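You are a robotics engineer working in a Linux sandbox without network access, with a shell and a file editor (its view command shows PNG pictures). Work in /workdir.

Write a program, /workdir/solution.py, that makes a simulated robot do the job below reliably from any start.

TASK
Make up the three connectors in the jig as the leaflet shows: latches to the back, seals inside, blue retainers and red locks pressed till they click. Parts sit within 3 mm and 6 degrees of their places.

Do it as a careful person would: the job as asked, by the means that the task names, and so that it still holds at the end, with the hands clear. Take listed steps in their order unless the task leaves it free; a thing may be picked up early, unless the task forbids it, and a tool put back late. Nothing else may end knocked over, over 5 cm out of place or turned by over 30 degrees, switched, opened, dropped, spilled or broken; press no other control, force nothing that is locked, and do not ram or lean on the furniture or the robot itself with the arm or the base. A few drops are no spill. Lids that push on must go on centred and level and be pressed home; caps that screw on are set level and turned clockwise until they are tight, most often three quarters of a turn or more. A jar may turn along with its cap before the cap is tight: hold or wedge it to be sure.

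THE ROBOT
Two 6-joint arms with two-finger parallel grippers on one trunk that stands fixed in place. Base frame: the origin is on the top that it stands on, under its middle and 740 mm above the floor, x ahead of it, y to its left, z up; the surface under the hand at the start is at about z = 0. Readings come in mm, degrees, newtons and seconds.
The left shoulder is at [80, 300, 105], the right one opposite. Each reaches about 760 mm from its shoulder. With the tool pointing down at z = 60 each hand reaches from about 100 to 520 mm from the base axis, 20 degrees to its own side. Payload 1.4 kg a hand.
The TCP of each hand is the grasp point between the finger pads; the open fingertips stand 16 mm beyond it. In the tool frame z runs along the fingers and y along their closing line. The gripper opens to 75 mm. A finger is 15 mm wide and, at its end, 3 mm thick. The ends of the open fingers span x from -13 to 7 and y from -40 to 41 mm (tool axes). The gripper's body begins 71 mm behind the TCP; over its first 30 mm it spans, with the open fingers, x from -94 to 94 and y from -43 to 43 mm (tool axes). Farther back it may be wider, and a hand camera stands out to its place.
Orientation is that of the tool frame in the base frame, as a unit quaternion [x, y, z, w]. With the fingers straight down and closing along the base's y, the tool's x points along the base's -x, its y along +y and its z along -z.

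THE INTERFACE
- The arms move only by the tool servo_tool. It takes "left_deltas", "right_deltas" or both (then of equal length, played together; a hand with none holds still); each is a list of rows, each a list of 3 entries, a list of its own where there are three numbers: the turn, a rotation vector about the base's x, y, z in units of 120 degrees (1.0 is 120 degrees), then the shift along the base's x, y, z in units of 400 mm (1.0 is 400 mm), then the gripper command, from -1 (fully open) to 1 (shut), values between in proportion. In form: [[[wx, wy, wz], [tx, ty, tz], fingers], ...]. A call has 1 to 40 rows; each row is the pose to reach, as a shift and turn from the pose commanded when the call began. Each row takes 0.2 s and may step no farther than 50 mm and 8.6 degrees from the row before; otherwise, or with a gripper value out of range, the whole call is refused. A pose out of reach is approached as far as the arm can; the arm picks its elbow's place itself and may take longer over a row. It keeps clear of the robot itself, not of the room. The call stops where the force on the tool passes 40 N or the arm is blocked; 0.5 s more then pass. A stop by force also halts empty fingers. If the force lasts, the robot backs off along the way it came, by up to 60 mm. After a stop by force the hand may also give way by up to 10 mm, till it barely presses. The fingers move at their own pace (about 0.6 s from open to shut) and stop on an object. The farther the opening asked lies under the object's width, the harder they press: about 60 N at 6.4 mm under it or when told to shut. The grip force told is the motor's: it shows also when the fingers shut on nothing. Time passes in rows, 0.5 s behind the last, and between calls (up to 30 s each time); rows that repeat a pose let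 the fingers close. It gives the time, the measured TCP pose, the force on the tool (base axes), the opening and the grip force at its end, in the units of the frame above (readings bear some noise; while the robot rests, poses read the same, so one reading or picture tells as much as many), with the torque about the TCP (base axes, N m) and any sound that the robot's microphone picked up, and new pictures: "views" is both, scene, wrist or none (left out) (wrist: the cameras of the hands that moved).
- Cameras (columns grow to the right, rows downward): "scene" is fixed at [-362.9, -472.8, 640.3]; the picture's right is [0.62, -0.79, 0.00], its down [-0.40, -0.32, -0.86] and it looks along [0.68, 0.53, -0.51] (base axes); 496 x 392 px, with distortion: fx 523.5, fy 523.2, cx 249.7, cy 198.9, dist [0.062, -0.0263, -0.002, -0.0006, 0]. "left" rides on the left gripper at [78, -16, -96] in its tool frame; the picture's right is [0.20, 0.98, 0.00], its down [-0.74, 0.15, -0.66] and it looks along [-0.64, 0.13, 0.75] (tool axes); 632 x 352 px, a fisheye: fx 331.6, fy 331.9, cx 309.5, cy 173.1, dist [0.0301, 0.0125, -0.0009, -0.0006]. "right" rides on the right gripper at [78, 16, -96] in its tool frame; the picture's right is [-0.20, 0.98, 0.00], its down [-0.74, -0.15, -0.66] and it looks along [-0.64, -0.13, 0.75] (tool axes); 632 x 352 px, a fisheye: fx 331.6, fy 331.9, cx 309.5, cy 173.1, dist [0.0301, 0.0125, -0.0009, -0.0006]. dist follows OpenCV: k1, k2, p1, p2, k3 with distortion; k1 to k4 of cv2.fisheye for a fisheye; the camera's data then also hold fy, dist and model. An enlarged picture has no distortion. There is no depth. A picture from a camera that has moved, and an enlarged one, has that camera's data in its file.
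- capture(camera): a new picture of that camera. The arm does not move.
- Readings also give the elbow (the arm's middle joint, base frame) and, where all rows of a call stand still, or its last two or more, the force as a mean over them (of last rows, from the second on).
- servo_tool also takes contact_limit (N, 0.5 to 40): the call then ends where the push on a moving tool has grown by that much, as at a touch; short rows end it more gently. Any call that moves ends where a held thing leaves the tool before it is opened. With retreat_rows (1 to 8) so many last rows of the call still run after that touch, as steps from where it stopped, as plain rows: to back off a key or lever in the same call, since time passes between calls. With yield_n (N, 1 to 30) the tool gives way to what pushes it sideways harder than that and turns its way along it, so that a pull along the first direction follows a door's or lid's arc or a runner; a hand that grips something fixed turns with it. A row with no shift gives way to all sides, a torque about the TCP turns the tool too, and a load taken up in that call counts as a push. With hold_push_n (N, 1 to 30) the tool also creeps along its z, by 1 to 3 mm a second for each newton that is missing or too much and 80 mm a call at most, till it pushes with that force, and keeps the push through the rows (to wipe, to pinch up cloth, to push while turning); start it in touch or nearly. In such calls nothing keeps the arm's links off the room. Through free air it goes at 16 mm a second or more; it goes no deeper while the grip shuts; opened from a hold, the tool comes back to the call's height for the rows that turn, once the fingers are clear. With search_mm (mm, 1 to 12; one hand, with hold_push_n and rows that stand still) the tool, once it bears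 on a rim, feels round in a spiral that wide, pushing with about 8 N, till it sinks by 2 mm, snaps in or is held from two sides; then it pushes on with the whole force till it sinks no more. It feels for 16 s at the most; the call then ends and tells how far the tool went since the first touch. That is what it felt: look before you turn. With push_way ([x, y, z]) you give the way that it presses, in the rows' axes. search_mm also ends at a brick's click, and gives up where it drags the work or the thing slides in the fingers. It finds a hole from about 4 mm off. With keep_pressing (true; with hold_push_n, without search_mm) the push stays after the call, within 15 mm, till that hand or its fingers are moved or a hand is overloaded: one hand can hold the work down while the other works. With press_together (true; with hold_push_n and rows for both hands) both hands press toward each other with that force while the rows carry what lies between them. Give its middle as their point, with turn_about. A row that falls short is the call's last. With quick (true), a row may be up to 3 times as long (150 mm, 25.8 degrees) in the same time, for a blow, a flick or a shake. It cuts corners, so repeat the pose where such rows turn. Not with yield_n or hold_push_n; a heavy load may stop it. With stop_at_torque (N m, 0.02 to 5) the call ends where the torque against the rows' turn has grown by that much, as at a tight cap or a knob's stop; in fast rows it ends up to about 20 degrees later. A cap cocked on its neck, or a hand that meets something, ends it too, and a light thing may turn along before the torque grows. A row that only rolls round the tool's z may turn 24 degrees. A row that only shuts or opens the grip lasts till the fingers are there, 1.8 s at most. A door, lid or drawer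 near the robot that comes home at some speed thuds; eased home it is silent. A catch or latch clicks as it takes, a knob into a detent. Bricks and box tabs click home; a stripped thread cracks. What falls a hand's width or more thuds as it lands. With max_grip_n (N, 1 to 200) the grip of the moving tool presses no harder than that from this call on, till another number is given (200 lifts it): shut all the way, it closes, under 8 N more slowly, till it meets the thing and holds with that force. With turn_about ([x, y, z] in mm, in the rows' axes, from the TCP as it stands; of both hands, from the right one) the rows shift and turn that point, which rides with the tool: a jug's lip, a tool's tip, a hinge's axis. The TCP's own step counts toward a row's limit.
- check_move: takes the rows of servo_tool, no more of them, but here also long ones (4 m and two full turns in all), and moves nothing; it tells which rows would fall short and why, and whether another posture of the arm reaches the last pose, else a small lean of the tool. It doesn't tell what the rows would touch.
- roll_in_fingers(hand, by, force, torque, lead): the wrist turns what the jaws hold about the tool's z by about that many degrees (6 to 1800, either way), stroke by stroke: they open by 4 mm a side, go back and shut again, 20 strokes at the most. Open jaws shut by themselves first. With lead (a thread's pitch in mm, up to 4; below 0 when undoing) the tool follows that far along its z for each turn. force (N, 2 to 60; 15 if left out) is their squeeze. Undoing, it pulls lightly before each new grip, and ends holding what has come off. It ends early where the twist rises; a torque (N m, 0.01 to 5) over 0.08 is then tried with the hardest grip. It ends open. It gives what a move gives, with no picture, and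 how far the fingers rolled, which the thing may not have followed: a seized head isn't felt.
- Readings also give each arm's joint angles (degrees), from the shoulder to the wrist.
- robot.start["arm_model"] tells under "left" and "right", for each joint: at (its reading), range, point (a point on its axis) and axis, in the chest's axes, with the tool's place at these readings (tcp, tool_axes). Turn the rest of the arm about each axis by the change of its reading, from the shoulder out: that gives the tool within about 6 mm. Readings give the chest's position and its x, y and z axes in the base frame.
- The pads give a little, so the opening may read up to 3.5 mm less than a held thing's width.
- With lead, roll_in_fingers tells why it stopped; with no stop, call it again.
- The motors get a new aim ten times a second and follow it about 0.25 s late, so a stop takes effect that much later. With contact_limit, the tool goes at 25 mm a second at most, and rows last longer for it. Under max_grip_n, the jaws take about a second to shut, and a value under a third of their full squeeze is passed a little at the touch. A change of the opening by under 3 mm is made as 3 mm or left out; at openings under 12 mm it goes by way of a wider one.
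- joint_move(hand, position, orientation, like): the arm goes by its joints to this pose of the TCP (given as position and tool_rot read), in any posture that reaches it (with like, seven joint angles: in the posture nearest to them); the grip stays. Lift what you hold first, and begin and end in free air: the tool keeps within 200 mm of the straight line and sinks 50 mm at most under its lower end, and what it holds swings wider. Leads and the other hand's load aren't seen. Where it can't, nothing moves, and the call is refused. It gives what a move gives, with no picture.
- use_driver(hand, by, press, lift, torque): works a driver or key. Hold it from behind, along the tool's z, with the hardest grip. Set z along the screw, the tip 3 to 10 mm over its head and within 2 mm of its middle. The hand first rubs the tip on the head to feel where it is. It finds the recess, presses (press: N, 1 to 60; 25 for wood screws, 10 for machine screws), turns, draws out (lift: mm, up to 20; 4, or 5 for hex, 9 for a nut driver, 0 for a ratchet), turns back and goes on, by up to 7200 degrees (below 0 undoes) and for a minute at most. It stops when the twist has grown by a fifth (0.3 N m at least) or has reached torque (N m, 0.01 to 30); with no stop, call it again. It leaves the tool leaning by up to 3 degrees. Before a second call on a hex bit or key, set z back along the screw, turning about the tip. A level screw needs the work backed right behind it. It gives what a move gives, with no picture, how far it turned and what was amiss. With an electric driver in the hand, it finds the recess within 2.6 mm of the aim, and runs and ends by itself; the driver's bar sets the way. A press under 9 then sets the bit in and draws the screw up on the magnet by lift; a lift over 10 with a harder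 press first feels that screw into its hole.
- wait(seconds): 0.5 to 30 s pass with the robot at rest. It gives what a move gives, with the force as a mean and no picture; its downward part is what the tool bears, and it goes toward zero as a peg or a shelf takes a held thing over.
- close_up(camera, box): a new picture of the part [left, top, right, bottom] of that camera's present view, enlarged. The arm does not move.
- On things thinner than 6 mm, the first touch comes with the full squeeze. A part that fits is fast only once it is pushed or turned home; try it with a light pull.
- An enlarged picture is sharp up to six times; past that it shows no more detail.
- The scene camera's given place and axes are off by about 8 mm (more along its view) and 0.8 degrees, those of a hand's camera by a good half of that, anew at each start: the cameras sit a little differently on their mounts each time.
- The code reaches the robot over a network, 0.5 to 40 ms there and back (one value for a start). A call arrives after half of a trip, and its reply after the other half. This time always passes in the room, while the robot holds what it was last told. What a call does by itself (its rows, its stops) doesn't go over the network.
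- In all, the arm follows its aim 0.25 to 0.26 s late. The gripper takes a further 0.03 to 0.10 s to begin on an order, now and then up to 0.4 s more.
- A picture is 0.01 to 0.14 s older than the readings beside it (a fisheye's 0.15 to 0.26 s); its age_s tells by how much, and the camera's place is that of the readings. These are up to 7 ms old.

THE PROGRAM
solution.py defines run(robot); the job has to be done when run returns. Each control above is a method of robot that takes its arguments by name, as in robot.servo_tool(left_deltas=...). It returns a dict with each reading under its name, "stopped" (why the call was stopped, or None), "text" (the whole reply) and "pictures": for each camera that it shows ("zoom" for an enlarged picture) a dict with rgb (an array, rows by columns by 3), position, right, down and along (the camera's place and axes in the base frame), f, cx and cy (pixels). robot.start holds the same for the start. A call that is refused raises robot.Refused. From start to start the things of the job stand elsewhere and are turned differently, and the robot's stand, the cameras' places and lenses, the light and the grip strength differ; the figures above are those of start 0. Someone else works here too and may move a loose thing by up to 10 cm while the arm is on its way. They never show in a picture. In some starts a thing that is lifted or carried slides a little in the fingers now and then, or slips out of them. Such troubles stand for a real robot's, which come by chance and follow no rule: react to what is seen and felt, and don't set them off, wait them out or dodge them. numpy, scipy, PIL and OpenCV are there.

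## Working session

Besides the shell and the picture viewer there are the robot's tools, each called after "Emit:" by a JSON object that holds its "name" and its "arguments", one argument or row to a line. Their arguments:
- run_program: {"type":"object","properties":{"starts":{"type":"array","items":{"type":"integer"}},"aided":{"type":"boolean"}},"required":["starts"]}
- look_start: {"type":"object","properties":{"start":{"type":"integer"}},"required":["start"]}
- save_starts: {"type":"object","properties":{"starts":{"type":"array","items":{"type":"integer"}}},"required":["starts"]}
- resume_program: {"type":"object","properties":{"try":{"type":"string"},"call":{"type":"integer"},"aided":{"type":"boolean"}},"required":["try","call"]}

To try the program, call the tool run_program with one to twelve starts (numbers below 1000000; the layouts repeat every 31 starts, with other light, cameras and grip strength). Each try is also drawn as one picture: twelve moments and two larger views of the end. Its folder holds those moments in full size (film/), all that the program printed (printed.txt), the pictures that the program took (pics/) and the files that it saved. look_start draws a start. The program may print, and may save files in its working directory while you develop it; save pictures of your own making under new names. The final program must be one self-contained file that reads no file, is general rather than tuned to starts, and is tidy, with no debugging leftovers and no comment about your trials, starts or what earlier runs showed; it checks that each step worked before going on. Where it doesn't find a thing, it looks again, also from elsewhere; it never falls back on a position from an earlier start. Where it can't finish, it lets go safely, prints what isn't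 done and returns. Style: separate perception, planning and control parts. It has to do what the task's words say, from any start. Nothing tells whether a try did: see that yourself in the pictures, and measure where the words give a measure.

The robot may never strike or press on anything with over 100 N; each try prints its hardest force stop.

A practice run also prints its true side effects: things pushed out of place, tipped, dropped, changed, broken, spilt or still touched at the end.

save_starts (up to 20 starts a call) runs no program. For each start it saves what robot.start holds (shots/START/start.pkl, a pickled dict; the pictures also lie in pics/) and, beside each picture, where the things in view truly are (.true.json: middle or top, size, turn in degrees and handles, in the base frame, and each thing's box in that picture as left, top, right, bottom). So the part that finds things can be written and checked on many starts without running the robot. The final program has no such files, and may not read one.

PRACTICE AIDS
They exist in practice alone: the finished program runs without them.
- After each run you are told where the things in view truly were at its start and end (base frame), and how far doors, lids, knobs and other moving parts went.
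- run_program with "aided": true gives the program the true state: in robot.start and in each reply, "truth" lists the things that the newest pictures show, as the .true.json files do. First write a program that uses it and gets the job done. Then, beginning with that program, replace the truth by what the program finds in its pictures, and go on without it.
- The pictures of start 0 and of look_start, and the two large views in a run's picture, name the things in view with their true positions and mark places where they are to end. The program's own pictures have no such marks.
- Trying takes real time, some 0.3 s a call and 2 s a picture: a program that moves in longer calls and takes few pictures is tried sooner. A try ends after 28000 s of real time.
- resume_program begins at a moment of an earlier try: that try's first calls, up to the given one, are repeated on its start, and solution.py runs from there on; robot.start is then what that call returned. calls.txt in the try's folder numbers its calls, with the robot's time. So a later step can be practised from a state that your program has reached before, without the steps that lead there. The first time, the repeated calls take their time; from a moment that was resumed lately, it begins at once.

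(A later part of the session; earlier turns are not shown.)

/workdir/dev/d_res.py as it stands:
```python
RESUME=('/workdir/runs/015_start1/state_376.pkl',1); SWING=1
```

View /workdir/tmp/a.png

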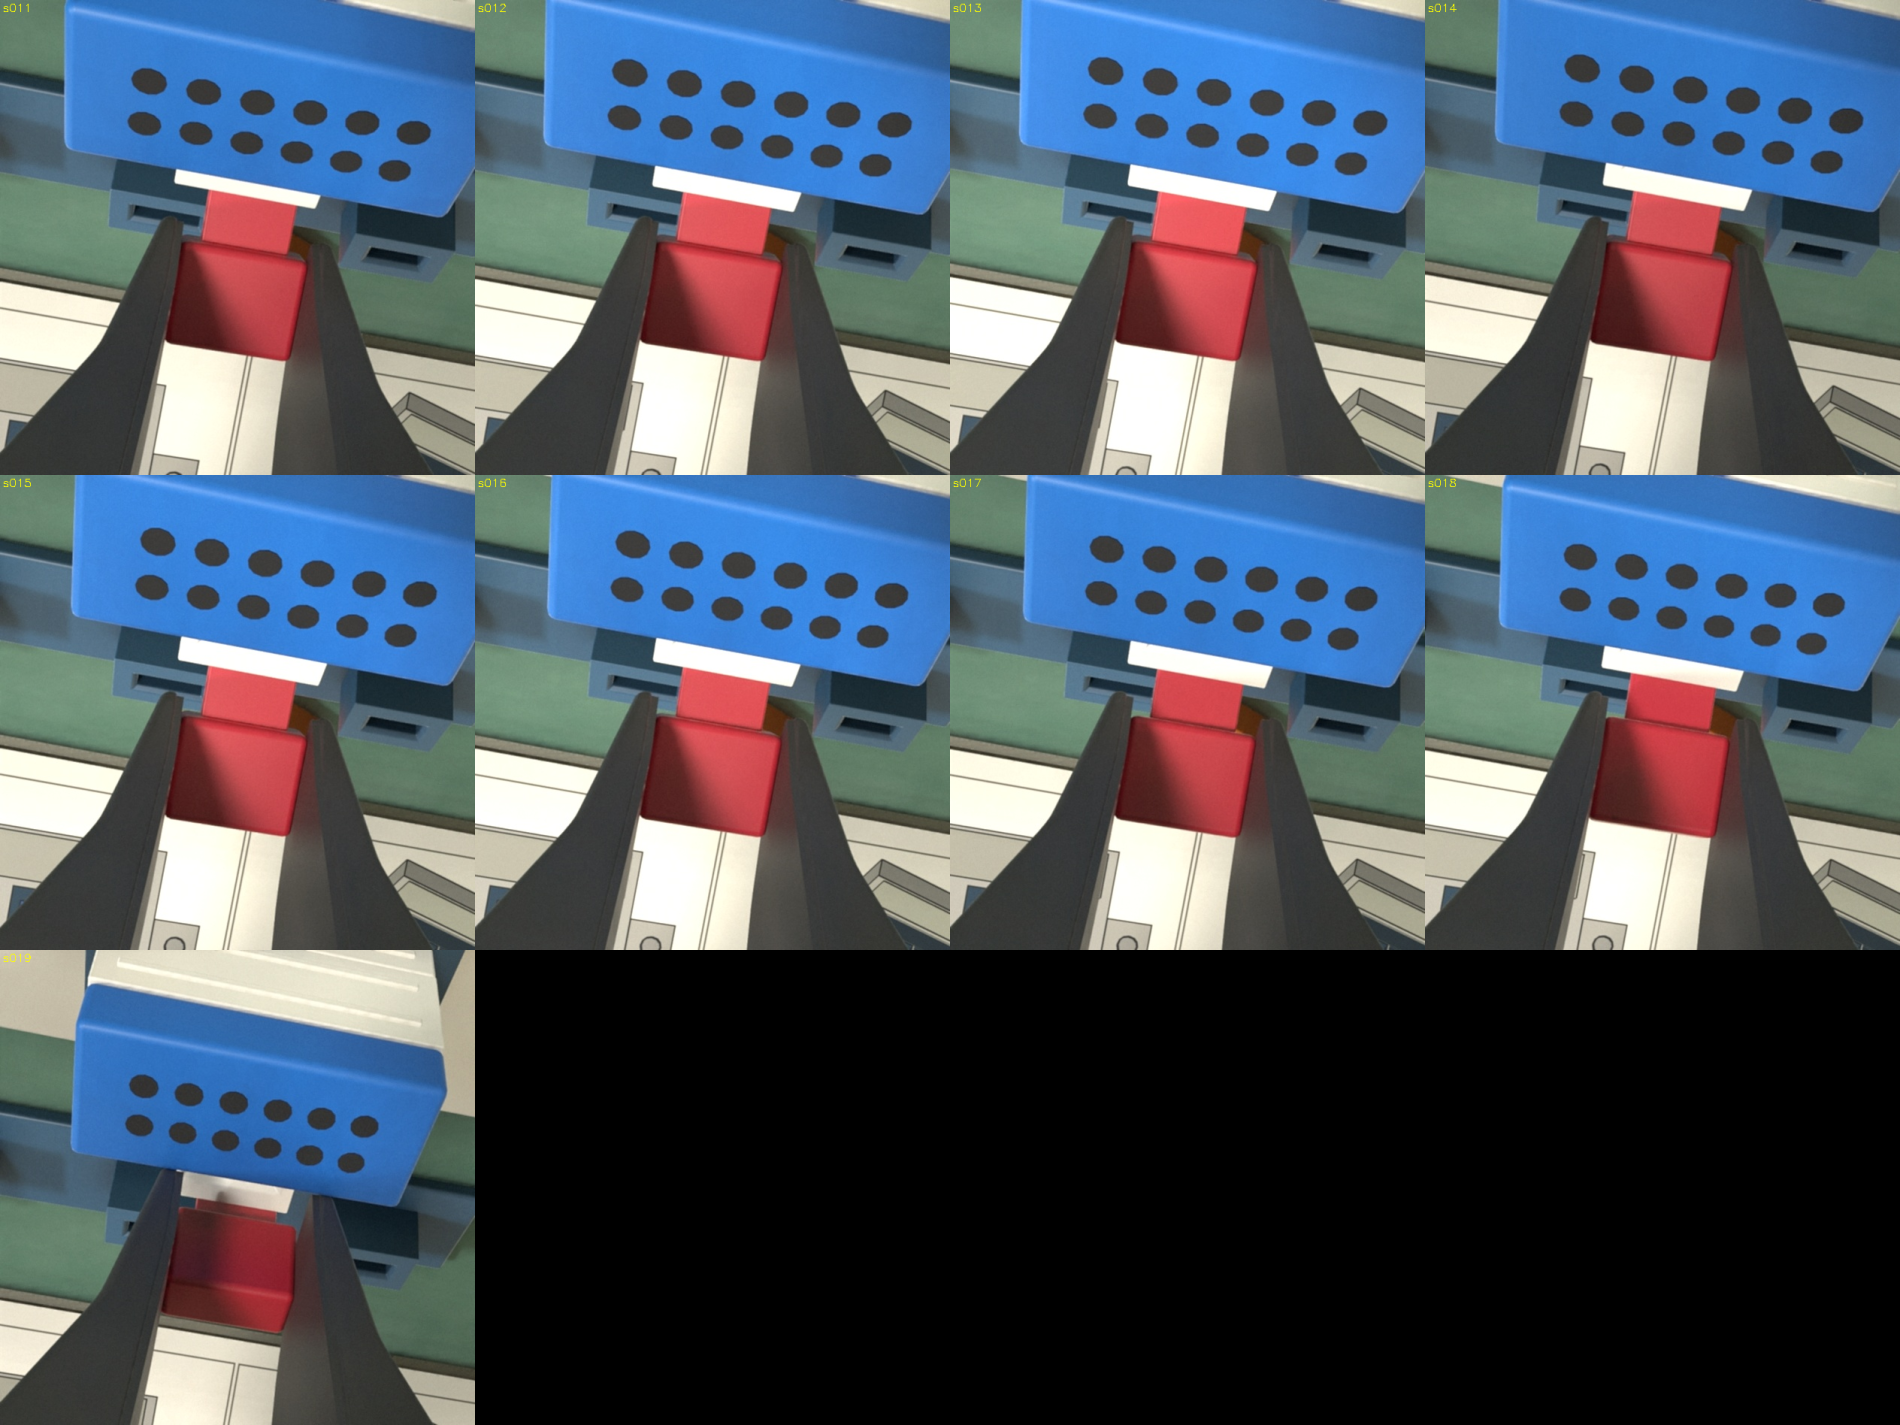

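```bash
cd /workdir; ls dev runs; cat dev/order.txt; wc -l dev/p*.py; cat dev/mk.sh dev/rs.sh; cat dev/p0_head.py dev/p1_shape.py dev/p1b_things.py
```

```text
dev:
an1.py
an2.py
an3.py
an4.py
an5.py
an6.py
an7.py
base0.py
base1.py
cal1.py
cal2.py
cal3.py
d_log.py
d_res.py
e1.py
e2.py
e3.py
fin1.py
fin2.py
fin3.py
kin_test.py
lib.py
mk.sh
mont.py
order.txt
p0_head.py
p1_shape.py
p1b_things.py
p2_kin.py
p3_vision.py
p4_find.py
p5_plan.py
p6_arm.py
p7_bench.py
p8_job.py
rs.sh
shapes_cal.py
t1.py
t2.py
t3.py
t4.py
t5.py
t6.py
t7.py
tools.py

runs:
002_start1
003_start12
004_start0
005_start0
006_start0
007_start0
008_start0
008_start14
009_start0
009_start14
010_start0
011_start0
012_start0
012_start7
013_start0
013_start1
014_start0
014_start1
015_start0
015_start1
016_start1
017_start1
p0_head
p1_shape
p1b_things
p3_vision
p4_find
p2_kin
p5_plan
p6_arm
p7_bench
p8_job
   71 dev/p0_head.py
  113 dev/p1_shape.py
  109 dev/p1b_things.py
   52 dev/p2_kin.py
  264 dev/p3_vision.py
  128 dev/p4_find.py
  301 dev/p5_plan.py
  173 dev/p6_arm.py
  163 dev/p7_bench.py
  280 dev/p8_job.py
 1654 total
#!/bin/bash
cd /workdir; (for f in $(cat dev/order.txt) "$@"; do cat dev/$f.py; done) > solution.py; python -c "import ast;ast.parse(open('solution.py').read())"; wc -l solution.py
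#!/bin/bash
# rs.sh run_folder call count
echo "RESUME=('/workdir/runs/$1/state_$2.pkl',$3)" > /workdir/dev/d_res.py; /workdir/dev/mk.sh d_res d_log
"""Make up the three connectors in the jig as the leaflet shows.

The file has four parts: geometry (the shapes of the things), perception (finding those shapes in
pictures), planning (kinematics, grasps and clearances) and control (the arms and the job's steps).
Lengths are in mm, angles in degrees; poses are 4 x 4 matrices.
"""
from collections import Counter
from functools import lru_cache
from itertools import combinations, permutations, product

import cv2
import numpy as np
from scipy.optimize import least_squares
from scipy.spatial import ConvexHull
from scipy.spatial.transform import Rotation

X, Y, Z = np.eye(3)
DOWN = np.diag([-1.0, 1.0, -1.0])           # the hand with its fingers down and its camera toward the robot
FINGERTIP = np.array([7.0, 0.0, 16.0])      # the corner of the fingers' ends that the camera sees
PINCH = np.array([0.0, 0.0, 13.0])          # where small parts are held
WRIST = np.array([-42.0, 0.0, -165.0])


def turn(axis, degrees):
    return Rotation.from_rotvec(np.asarray(axis, float) * degrees, degrees=True).as_matrix()


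def rotvec(rot):
    return Rotation.from_matrix(rot).as_rotvec(degrees=True)


def pose(position=(0, 0, 0), rot=np.eye(3)):
    out = np.eye(4)
    out[:3, :3], out[:3, 3] = rot, position
    return out


def inverse(frame):
    return pose(-frame[:3, :3].T @ frame[:3, 3], frame[:3, :3].T)


def apply(frame, points):
    return np.asarray(points, float) @ frame[:3, :3].T + frame[:3, 3]


def nudged(frame, shift=(0, 0, 0), spin=(0, 0, 0), about=None):
    """The pose turned by a rotation vector about a point (its origin by default), then shifted."""
    about = frame[:3, 3] if about is None else about
    rot = turn(spin, 1.0)
    return pose(rot @ (frame[:3, 3] - about) + about + shift, rot @ frame[:3, :3])


def difference(goal, frame):
    """The shift and the rotation vector that take frame to goal."""
    return goal[:3, 3] - frame[:3, 3], rotvec(goal[:3, :3] @ frame[:3, :3].T)


def length(vector):
    return float(np.linalg.norm(vector))


def unit(vectors):
    return vectors / (np.linalg.norm(vectors, axis=-1, keepdims=True) + 1e-12)


def heading(vector):
    return float(np.degrees(np.arctan2(vector[1], vector[0])))


def wrap(degrees, period=360.0):
    return (degrees + period / 2) % period - period / 2


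# ======================================================================================== geometry

class Shape:
    """A thing's edges, to be matched in pictures, and its convex solids, which hide edges."""

    def __init__(self, colour):
        self.colour = colour
        self.rows, self.solids, self.corners = [], [], []

    def edge(self, a, b, face1, face2, radius=0.0, weight=1.0, outline=True, soft=False):
        self.rows.append(np.r_[a, b, face1, face2, radius, weight, outline, soft or radius > 0.35])

    def solid(self, corners):
        self.corners.append(np.asarray(corners, float))
        self.solids.append(np.unique(ConvexHull(corners).equations.round(5), axis=0))

    def slab(self, low, high):
        self.solid([[x, y, z] for x in (low[0], high[0]) for y in (low[1], high[1]) for z in (low[2], high[2])])

    def box(self, middle, size, radius=0.0, skip=(), solid=True, weight=1.0):
        """A box with rounded edges, less the edges of the faces in skip, given as (axis, sign)."""
        middle, half = np.asarray(middle, float), np.asarray(size, float) / 2
        axes = np.eye(3)
        for i in range(3):
            j, k = (i + 1) % 3, (i + 2) % 3
            for sj in (-1, 1):
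                for sk in (-1, 1):
                    if (j, sj) not in skip and (k, sk) not in skip:
                        centre = middle + sj * (half[j] - radius) * axes[j] + sk * (half[k] - radius) * axes[k]
                        reach = (half[i] - radius) * axes[i]
                        self.edge(centre - reach, centre + reach, sj * axes[j], sk * axes[k], radius, weight)
        if solid:
            self.slab(middle - half + 0.3 * radius, middle + half - 0.3 * radius)

    def loft(self, sections):
        """A convex block through rectangles, each given as (width, depth, height), from the bottom up."""
        signs = np.array([[1, 1], [-1, 1], [-1, -1], [1, -1]])
        rings = np.array([np.c_[signs * (w / 2, d / 2), np.full(4, h)] for w, d, h in sections])
        faces = unit(np.cross(np.roll(rings, -1, axis=1)[:-1] - rings[:-1], rings[1:] - rings[:-1]))
        faces = np.concatenate([np.tile(-Z, (1, 4, 1)), faces, np.tile(Z, (1, 4, 1))])
        for level, ring in enumerate(rings):
            for i in range(4):
                self.edge(ring[i], ring[(i + 1) % 4], faces[level, i], faces[level + 1, i], 0.0, soft=True)
                if level:
                    self.edge(rings[level - 1, i], ring[i], faces[level, i - 1], faces[level, i], 0.0, soft=True)
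        self.solid(rings.reshape(-1, 3))

    def socket(self, y, outer, inner, bottom, floor, top, chamfer, x=0.0, skip=()):
        """A box that is open at the top, with a chamfered mouth."""
        middle = np.array([x, y, 0.0])
        self.box((x, y, (bottom + top) / 2), (*outer, top - bottom), 0.2, skip, solid=False)
        if floor > bottom:
            self.slab((x - outer[0] / 2, y - outer[1] / 2, bottom), (x + outer[0] / 2, y + outer[1] / 2, floor))
        for i, out, side in ((0, X, Y), (0, -X, Y), (1, Y, X), (1, -Y, X)):
            gap, span = inner[i] / 2, inner[1 - i] / 2
            slope = unit(Z - out)
            for offset, height, faces, weight in ((chamfer, top, (Z, slope), 0.5), (0, top - chamfer, (slope, -out), 1.0)):
                centre = middle + out * (gap + offset) + Z * height
                self.edge(centre - side * span, centre + side * span, *faces, weight=weight, outline=False)
            section = ((gap, floor), (gap, top - chamfer), (gap + chamfer, top), (outer[i] / 2, top), (outer[i] / 2, floor))
            self.solid([middle + out * r + Z * h + side * s * outer[1 - i] / 2 for r, h in section for s in (-1, 1)])

    def holes(self, columns, pitch, radius, height):
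        """The two rows of dark wire holes on a face that looks up."""
        angles = np.linspace(0, 2 * np.pi, 9)
        ring = radius * 1.05 * np.c_[np.cos(angles), np.sin(angles), 0 * angles]
        for column in np.arange(columns) - (columns - 1) / 2:
            for row in (-0.5, 0.5):
                points = ring + (column * pitch[0], row * pitch[1], height)
                    self.edge(a, b, Z, Z, weight=0.6, outline=False)

    def finish(self):
        rows = np.array(self.rows).reshape(-1, 16)
        self.a, self.b, self.face1, self.face2 = (rows[:, i:i + 3] for i in (0, 3, 6, 9))
        self.radius, self.weight, self.outline, self.soft = rows[:, 12], rows[:, 13], rows[:, 14] > 0, rows[:, 15] > 0
        most = max(len(planes) for planes in self.solids)
        self.planes = np.array([np.resize(planes, (most, 4)) for planes in self.solids])
        self.points = np.vstack(self.corners)
        self.low, self.high = self.points.min(axis=0), self.points.max(axis=0)
        self.middle = (self.low + self.high) / 2
        self.blocks = np.array([(corners.min(axis=0), corners.max(axis=0)) for corners in self.corners])
        return self

    def hides(self, points, eye, margin=-0.12):
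        """Which of the points lie behind a solid, grown by the margin, as seen from the eye."""
        normals = self.planes[:, :, :3].reshape(-1, 3)
        shape = (len(points), *self.planes.shape[:2])
        height = (points @ normals.T + self.planes[:, :, 3].ravel() - margin).reshape(shape)
        rate = ((eye - points) @ normals.T).reshape(shape)
        cut = -height / np.where(np.abs(rate) < 1e-9, 1e-9, rate)
        enter = np.where(rate <= -1e-9, cut, 0.0).max(axis=2)
        leave = np.where(rate > -1e-9, cut, 1.0).min(axis=2)
        return (np.maximum(enter, 0) < np.minimum(leave, 1)).any(axis=1)

    def on_edges(self, index, share, eye):
        """Points on edges, their outward normals, and whether the edge shows and is a contour."""
        points = self.a[index] + (self.b - self.a)[index] * share[:, None]
        tangent, sight = unit(self.b - self.a)[index], unit(eye - points)
        face1, face2 = self.face1[index], self.face2[index]
        lit1, lit2 = (face1 * sight).sum(axis=1), (face2 * sight).sum(axis=1)
        contour = (lit1 > 0) != (lit2 > 0)
        across = unit(np.cross(tangent, sight))
        across *= np.sign((across * (face1 + face2)).sum(axis=1, keepdims=True) + 1e-9)
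        normal = np.where(contour[:, None], across, unit(face1 + face2))
        shows = np.maximum(lit1, lit2) > 0.05
        return points + normal * self.radius[index, None], tangent, across, shows, contour

    def samples(self, spacing):
        counts = np.maximum(1, np.round(np.linalg.norm(self.b - self.a, axis=1) / spacing)).astype(int)
        return np.repeat(np.arange(len(counts)), counts), np.concatenate([(np.arange(n) + 0.5) / n for n in counts])


SIZES = ("small", "medium", "large")
NESTS = (-75.0, 0.0, 85.0)
PLATE_TOP, NEST_RIM = 12.0, 13.0
HOUSING_FLOOR, HOUSING_RIM, LATCH_Y = 20.0, 36.0, 18.0
PLUG, TONGUE = 5.5, 12.9
LOCK_HEAD = np.array([0, 0, TONGUE + 7.55])


def hole_pattern(size):
    return 2 + 2 * size, ((14 + 10 * size) / (2 + 2 * size), 6.6)


def housing_shape(size):
    """The origin is under the foot; x runs along the housing and y toward its latch."""
    shape, wide, slot = Shape("white"), 26.0 + 10 * size, 8.8 + 2.2 * size
    shape.loft([(wide - 5.4, 14.2, 0), (wide - 3.6, 16, 0.9), (wide - 3.6, 16, 12.5)])
    shape.socket(0, (wide, 22), (wide - 6, 16), 12.5, HOUSING_FLOOR, HOUSING_RIM, 1.0)
    shape.socket(LATCH_Y, (slot + 6.4, 14), (slot, 4), 12.5, HOUSING_FLOOR, HOUSING_RIM, 1.0, skip=((1, -1),))
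    shape.holes(*hole_pattern(size), 1.8, HOUSING_FLOOR + 0.1)
    return shape.finish()


def seal_shape(size):
    shape, wide = Shape("orange"), 19.3 + 10 * size
    shape.loft([(wide - 2.2, 13, 0), (wide, 15.2, 1), (wide, 15.2, 9), (wide - 2, 13.2, 10.1)])
    shape.holes(*hole_pattern(size), 1.13, 10.1)
    return shape.finish()


def retainer_shape(size):
    shape, wide = Shape("blue"), 26.0 + 10 * size
    shape.box((0, 0, PLUG + 4.5), (wide, 22, 9), 1.5)
    shape.loft([(wide - 8.4, 13.6, 0), (wide - 6.8, 15.2, 0.8), (wide - 6.8, 15.2, PLUG)])
    shape.holes(*hole_pattern(size), 1.8, PLUG + 9)
    return shape.finish()


def lock_shape(size):
    """The origin is at the end of the tongue; z runs toward the head."""
    shape, tongue = Shape("red"), 8.2 + 2.2 * size
    shape.box(LOCK_HEAD, (tongue + 6, 9.1, 15.1), 1.3)
    shape.box((0, 0, TONGUE / 2), (tongue, 3.5, TONGUE), 0.7, skip=((2, 1),))
    return shape.finish()


def jig_shape():
    """The origin is on the plate in the middle nest; x runs toward the large nest and y to the back."""
    shape = Shape("slate")
    for size, x in enumerate(NESTS):
        shape.socket(0, (34.7 + 10 * size, 34.6), (22.85 + 10 * size, 16.85), 0, 0, NEST_RIM, 1.0, x=x)
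        shape.slab((x - 5, -17.3, NEST_RIM), (x + 5, -12.3, NEST_RIM + 4))
    first = len(shape.rows)
    shape.box((4.75, -5.3, -PLATE_TOP / 2), (259.5, 79.2, PLATE_TOP), 0.3, skip=((2, -1),), weight=0.5)
    for row in shape.rows[first:]:
        row[14] = False
    shape.slab((-148, -12, -PLATE_TOP), (158, 12, -3))
    shape.slab((21, 68, -PLATE_TOP), (168, 100, 3 - PLATE_TOP))
    for x in (45, 95, 145):
        shape.slab((x - 11, 77, -PLATE_TOP), (x + 11, 91, 14 - PLATE_TOP))
    shape.finish().middle = np.array([5.0, 0.0, 5.0])
    return shape


def leaflet_shape():
    """A board that leans back. The origin is under the middle of its lower edge; z runs up its face."""
    shape = Shape("white")
    for x, z in product(np.arange(-210, 210, 70), np.arange(0, 306, 51)):
        shape.slab((x, 0, z), (x + 70, 6, z + 51))
    return shape.finish()


def fingers_shape(opening):
    """Both fingers in the hand's frame, with the edges of their ends."""
    shape = Shape("dark")
    sections = ((15.2, -4.5, 2.5), (2, -16.5, 4.9), (-11, -25, 7.1), (-36, -42, 18.5), (-62, -80, 29.0))
    for side in (-1, 1):
        def at(x, y, z):
            return np.array([x, side * (opening / 2 + y), z])
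        for pair in zip(sections, sections[1:]):
            shape.solid([at(x, y, z) for z, far, thick in pair for x in (far, 6.9) for y in (0.1, thick)])
        shape.edge(at(7, 2.85, 14.6), at(7, 7.3, -11), X, side * Y)
        shape.edge(at(7, 2.2, 15.8), at(7, 1.3, 15.9), X, Z, weight=10.0)
        shape.edge(at(-6.3, 0, 14), at(-16.5, 0, 2), -side * Y, unit(Z * 0.85 - X), weight=0.3)
    return shape.finish()


SHAPES = {kind: [build(size) for size in range(3)] for kind, build in
          (("housing", housing_shape), ("seal", seal_shape), ("retainer", retainer_shape), ("lock", lock_shape))}
JIG, LEAFLET = jig_shape(), leaflet_shape()
LEAFLET_LEAN = 30.0
ROBOT_STAND = np.array([[(-55, -55, 0), (55, 55, 95)], [(-200, -30, 0), (25, 30, 600)]], float)
ARM_FOOT = np.array([[(-42, -42, 0), (55, 42, 140)], [(-40, -100, 0), (40, 100, 12)]], float)
LIFT = 42.0     # how high over a part the hand comes to look at it


def shape_of(part):
    return SHAPES[part[0]][part[1]]


def name_of(part):
    return f"{SIZES[part[1]]} {part[0]}"


def seat_in_receiver(part):
    """Where a part belongs in the jig's frame (a housing) or in its housing's frame."""
    return pose({"housing": (NESTS[part[1]], 0, 0.5), "seal": (0, 0, HOUSING_FLOOR), "retainer": (0, 0, HOUSING_RIM - PLUG),
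                 "lock": (0, LATCH_Y, HOUSING_RIM - TONGUE)}[part[0]])
```

```bash
cd /workdir; cat dev/p8_job.py
```

```text
class Job:
    """The steps that bring each part from the table to its seat."""
    SQUEEZE = {"housing": 35, "seal": 14, "retainer": 45, "lock": 14}
    DEPTH = {"housing": NEST_RIM - 0.5, "seal": HOUSING_RIM - HOUSING_FLOOR, "retainer": PLUG, "lock": TONGUE}

    def __init__(self, bench):
        self.bench, self.scene = bench, bench.scene

    def locate(self, arm, part, radius):
        """Find a loose part again, close to where it was last seen."""
        scene, frame = self.scene, self.scene.parts[part]
        view = self.bench.see(arm.zoom(apply(frame, shape_of(part).middle), 28 + radius), part)
        kin = [(part[0], size) for size in range(3) if (part[0], size) not in scene.seated] if part[0] == "lock" else [part]
        fit = best(track(view, shape_of(other), frame, radius, ((8, 8, 2.5), (1.5, 1.5, 8)), (-3, 0, 3), (-6, 0, 6))
                   for other in kin)[0]
        if not convincing(fit, 0.1):
            del scene.parts[part]
            raise Trouble(f"the {name_of(part)} is no longer where it was")
        if fit.shape is not shape_of(part):
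            scene.enter((part[0], SHAPES[part[0]].index(fit.shape)), fit.frame)
            raise Trouble(f"another one was taken for the {name_of(part)}")
        scene.parts[part] = fit.frame
        return fit.frame

    def in_hand(self, arm, part, guess, view=None, swings=(0,)):
        """The pose of a held part in the hand's frame. Swings are angles by which it may have turned there."""
        shape = shape_of(part)
        view = view or arm.zoom(apply(arm.hand @ guess, shape.middle), 34)
        frame, blockers = view.frame, view.blockers
        view.frame, view.blockers = arm.model.camera_on_hand, [(fingers_shape(arm.opening), np.eye(4), 0.8)]
        pivot = apply(guess, LOCK_HEAD) if part[0] == "lock" else PINCH
        fit = best(track(view, shape, nudged(guess, spin=angle * Y, about=pivot), 6, ((2, 0.7, 2), (1.5, 6, 1.5)))
                   for angle in swings)[0]
        if not convincing(fit):
            fit = best([fit] + [track(view, shape, nudged(guess, spin=angle * Y, about=pivot), 10, ((6, 2, 6), (4, 12, 4)), (-4, 0, 4))
                                for angle in range(-60, 61, 12)])[0]
        view.frame, view.blockers = frame, blockers
        if not convincing(fit, 0.1):
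            raise Trouble(f"the {name_of(part)} is not seen in the fingers")
        return fit.frame

    def pick(self, arm, part, grasp):
        """Take a part from the table and lift it. Returns its pose in the hand."""
        scene, shape = self.scene, shape_of(part)
        hover = arm.model.solve(nudged(scene.parts[part] @ grasp.frame, LIFT * Z), margin=1)
        if hover is None:
            raise Trouble(f"the {name_of(part)} is out of reach")
        arm.set_fingers(grasp.opening)
        self.bench.travel(arm, hover)
        frame, allowance = self.locate(arm, part, 14), np.zeros(3)
        for leniency in (1.0, 1.2, 1.5):
            goal = nudged(frame @ grasp.frame, allowance)
            rise = apply(frame, shape.points)[:, 2].max() - apply(goal, FINGERTIP * Z)[2] + 6
            arm.settle(nudged(goal, rise * Z), PINCH, 1.2)
            arm.descend(goal)
            frame = self.locate(arm, part, 6)
            miss = apply(inverse(arm.hand) @ frame @ grasp.frame, PINCH) - PINCH
            if (np.abs(miss) < leniency * np.array((1.5, 3.0, 1.3) if part[0] == "lock" else (2.5, 3.0, 1.3))).all():
                break
            allowance += 0.5 * (apply(goal, PINCH) - allowance - apply(arm.hand, PINCH))
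            arm.slide(nudged(arm.hand, (rise + 8) * Z), 30, pace=0.3)
        else:
            raise Trouble(f"the fingers would not settle round the {name_of(part)}")
        held = nudged(inverse(grasp.frame), miss * (1, 0, 1))
        arm.set_fingers(0, self.SQUEEZE[part[0]])
        if not -5 < arm.opening - grasp.width < 2.5:
            raise Trouble(f"the fingers did not close on the {name_of(part)}")
        arm.slide(nudged(arm.hand, LIFT * Z), pace=0.3)
        return self.in_hand(arm, part, held)

    def carry(self, arm, part, held, places, height):
        """Carry a part to a height over the place that the arm reaches best. Returns the index of that place."""
        access = self.bench.access(arm, part)
        costs = [access.discomfort(nudged(place @ inverse(held), 10 * Z), arm.opening, height - 10) + 0.5 * index
                 for index, place in enumerate(places)]
        if not np.isfinite(min(costs)):
            raise Trouble(f"the {name_of(part)} can't be brought there as it is held")
        index = int(np.argmin(costs))
        joints = arm.model.solve(nudged(places[index] @ inverse(held), height * Z), margin=1)
        self.bench.travel(arm, joints, part, apply(held, shape_of(part).points), floor=20)
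        return index

    def let_go(self, arm):
        arm.set_fingers(arm.opening + 12)
        arm.slide(nudged(arm.hand, 38 * Z), pace=0.3)

    def set_down(self, arm, part, held, place):
        self.carry(arm, part, held, [place], LIFT)
        held = self.in_hand(arm, part, held)
        goal = place @ inverse(held)
        arm.slide(nudged(goal, -1.0 * Z), pace=0.2)
        self.scene.parts[part] = resting(shape_of(part), place[:3, :3], apply(arm.hand @ held, shape_of(part).middle))
        self.let_go(arm)

    def turn_lock(self, arm, part, held):
        """Swing a lock between the fingers, against the back of its latch, till it points along them."""
        housing, reach = self.scene.receiver(part)[1], LOCK_HEAD[2]
        axes = turn(Z, heading(housing[:3, 0]))
        corner, back = apply(housing, (0, LATCH_Y + 7, HOUSING_RIM)), axes[:, 1]

        def stage(lean, tilt, gap=0.0):
            rot = axes @ turn(X, tilt) @ turn(Z, 90) @ DOWN
            centre = corner + back * (gap + 1.75 + reach * np.sin(np.radians(lean))) + Z * (reach * np.cos(np.radians(lean)) - 6)
            return pose(centre - rot @ pivot, rot)

        for _ in range(4):
            angle = np.degrees(np.arctan2(-held[0, 2], -held[2, 2]))
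            if angle < 10:
                return held
            pivot = apply(held, LOCK_HEAD)
            tilts = sorted({float(np.clip(angle - lean, 0, 25)) for lean in (37, 50, 90)}, reverse=True)
            tilt = tilts[self.carry(arm, part, held, [stage(angle - tilt, tilt, 3) @ held for tilt in tilts], 24)]
            arm.settle(nudged(stage(angle - tilt, tilt, 3), 8 * Z), pivot, 1.5)
            arm.descend(stage(angle - tilt, tilt, 3))
            arm.set_fingers(0, 6)
            arm.slide(stage(angle - tilt, tilt, -1), pace=0.15)
            force, left = 1.5, angle
            for _ in range(30):
                aim = max(left - 9, 0)
                goal = stage(max(aim - tilt, 0), min(tilt, aim))
                arm.push(goal, apply(held, (0, 0, 0)), -force * back)
                hand = arm.hand
                lean = np.degrees(np.arcsin(np.clip(((apply(hand, pivot) - corner) @ back - 1.75) / reach, -1, 1)))
                was, left = left, lean + np.degrees(np.arcsin(hand[:3, 2] @ back))
                self.note("swing", force, lean, left, apply(hand, pivot) - apply(goal, pivot), arm.reply["left_ft_force"])
                if left < 3 or force > 12:
                    break
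                force += 0.8 * (was - left < 4)
                held = nudged(held, spin=(left - was) * Y, about=pivot)
            arm.slide(nudged(arm.hand, 6 * back), pace=0.2)
            arm.set_fingers(0, 25)
            arm.slide(nudged(arm.hand, 22 * Z), pace=0.3)
            held = self.in_hand(arm, part, held, swings=(0, -10, 10, 20))
        raise Trouble(f"the {name_of(part)} would not swing in the fingers")

    def sight_seat(self, arm, part, held):
        """Measure a held part and its seat in one picture. Returns both."""
        shape, frame = self.scene.receiver(part)
        middle = (apply(arm.hand @ held, shape_of(part).middle) + self.scene.seat(part)[:3, 3]) / 2
        view = arm.zoom(middle, 45)
        held = self.in_hand(arm, part, held, view)
        view.blockers += [(shape_of(part), arm.hand @ held, 0.6)]
        return held, self.find_receiver(view, part) @ seat_in_receiver(part)

    def find_receiver(self, view, part):
        shape, frame = self.scene.receiver(part)
        view.blockers += [(other, place, 0.4) for other, place in self.scene.things(part) if other not in (shape, LEAFLET)]
        fit = track(view, shape, frame, 5, (1.5, 0.4 if shape is JIG else 1.0))
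        if fit.score < 0.6:
            raise Trouble(f"the seat of the {name_of(part)} is not seen")
        return fit.frame

    def insert(self, arm, part, held):
        """Line a held part up over its seat, put it in as far as the fingers allow, and let go."""
        kind, depth = part[0], self.DEPTH[part[0]]
        twin = twins(part)[self.carry(arm, part, held, [nudged(self.scene.seat(part), depth * Z) @ twin for twin in twins(part)], 24)]
        held, seat = self.sight_seat(arm, part, held)
        for offset in ((0, 0), (1.3, 0), (-1.3, 0), (0, 1.3), (0, -1.3)):
            for _ in range(3):
                arm.settle(nudged(seat @ twin @ inverse(held), (depth + 7) * Z), held[:3, 3], 0.6)
                held, seat = self.sight_seat(arm, part, held)
                shift, spin = difference(seat @ twin, arm.hand @ held)
                if length(shift[:2]) < 0.9 and length(spin) < 2.0:
                    break
            goal, point = seat @ twin @ inverse(held), held[:3, 3]
            lowest = apply(goal, [(7, 0, 16), (-4, 0, 16)])[:, 2].min()
            spare = max(0, seat[2, 3] + depth + (9.5 if kind == "lock" else 0.3) - lowest)
            goal = nudged(goal, spare * Z + goal[:3, :2] @ offset)
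            arm.descend(goal)
            if arm.over(goal, point) > 0.8:
                arm.push(goal, point, -4 * Z)
            if arm.over(goal, point) < depth - spare - 1.8:
                break
            arm.slide(nudged(arm.hand, 16 * Z), pace=0.2)
            held, seat = self.sight_seat(arm, part, held)
        else:
            raise Trouble(f"the {name_of(part)} does not go into its seat")
        if kind == "retainer":
            self.press(arm, goal, point, 26)
        elif kind == "housing" and arm.over(goal, point) > 1.5:
            self.press(arm, goal, point, 14)
        arm.push(nudged(goal, max(0, arm.over(goal, point)) * Z), point, 1.5 * Z)
        self.scene.parts[part] = nudged(self.scene.seat(part), spare * Z)
        self.let_go(arm)

    def press(self, arm, hand, point, most):
        """Press down harder and harder, till a click is heard."""
        clicks = arm.clicks
        for force in range(6, most + 1, 4):
            arm.push(hand, point, -force * Z)
            self.note("press", force, apply(arm.hand, point) - apply(hand, point))
            if arm.clicks > clicks:
                break
        arm.push(hand, point, -2 * Z)

    def gap_to_seat(self, arm, part):
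        """How far a part stands over its seat, measured against what takes it; None if it isn't there."""
        shape, seat = shape_of(part), self.scene.seat(part)
        view = arm.zoom(apply(seat, shape.middle), 40)
        view.blockers += [(shape, seat, 0.6), (shape, self.scene.parts[part], 0.6)]
        receiver = self.find_receiver(view, part)
        view.blockers = view.blockers[:1] + view.blockers[3:] + [(self.scene.receiver(part)[0], receiver, -0.2)]
        seat = receiver @ seat_in_receiver(part)
        fit = best(refine([view], shape, nudged(seat, gap * Z), (6, 3, 3), ((0.3, 0.3, 5), 1.0))
                   for gap in np.arange(0, self.DEPTH[part[0]] + 1))[0]
        self.note("gap", fit.score, fit.support)
        return (fit.frame[:3, 3] - seat[:3, 3])[2] if fit.score > 0.65 else None

    def press_with_tips(self, arm, part):
        """Push a part home with the ends of the shut fingers."""
        seat = self.scene.seat(part)
        top = apply(seat, shape_of(part).high * Z)
        tip = np.array([-1.0 if part[0] == "seal" else 1.3, 0, 16])
        access = self.bench.access(arm, part)
        rots = [turn(Z, heading(seat[:3, 0]) + yaw) @ DOWN for yaw in ((0, 180) if part[0] == "seal" else (0, 90, 180, 270))]
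        goal = min((pose(top - rot @ tip, rot) for rot in rots),
                   key=lambda hand: access.discomfort(nudged(hand, 12 * Z), 0) + 0.05 * length(difference(hand, arm.hand)[1]))
        arm.set_fingers(0, 20)
        self.bench.travel(arm, arm.reach(nudged(goal, 34 * Z), arm.model.solve(goal)))
        arm.settle(nudged(goal, 18 * Z), tip)
        arm.descend(goal)
        self.press(arm, goal, tip, 14 if part[0] == "seal" else 34)
        arm.slide(nudged(goal, 36 * Z), pace=0.3)
        arm.set_fingers(50)

    def note(self, *words):
        pass

    def install(self, part):
        scene, bench = self.scene, self.bench
        shunned = Counter()
        for _ in range(5):
            bench.survey([part])
            if part not in scene.parts:
                raise Trouble(f"the {name_of(part)} was not found")
            accesses = {name: bench.access(arm, part) for name, arm in bench.arms.items()}
            ready = {name: access for name, access in accesses.items() if bench.arms[name].calibrated}
            plan = plan_fetch(scene, part, ready, shunned) or plan_fetch(scene, part, accesses, shunned)
            if plan is None:
                raise Trouble(f"no way to fetch the {name_of(part)}")
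            name, index, grasp, place = plan
            self.note("plan", name, index, place)
            arm = bench.arms[name]
            bench.enlist(arm)
            try:
                held = self.pick(arm, part, grasp)
            except Trouble as trouble:
                self.note(trouble)
                continue
            if place is not None:
                self.set_down(arm, part, held, place)
                continue
            if part[0] == "lock":
                held = self.turn_lock(arm, part, held)
            clicks = arm.clicks
            self.insert(arm, part, held)
            gap = self.gap_to_seat(arm, part)
            if gap is None:
                raise Trouble("gone")
            if (gap > 1.3 and part[0] == "seal") or (part[0] in ("lock", "retainer") and arm.clicks == clicks):
                self.press_with_tips(arm, part)
                self.gap_to_seat(arm, part)
            scene.parts[part] = scene.seat(part)
            scene.seated.add(part)
            return


STEPS = ([("housing", size) for size in (2, 1, 0)] + [(kind, 2) for kind in ("seal", "retainer", "lock")]
         + list(product(("seal", "retainer", "lock"), (1, 0))))


def run(robot):
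    bench = Bench(robot)
    job = Job(bench)
    bench.prepare()
    bench.survey(STEPS)
    for part in STEPS:
        job.install(part)
```

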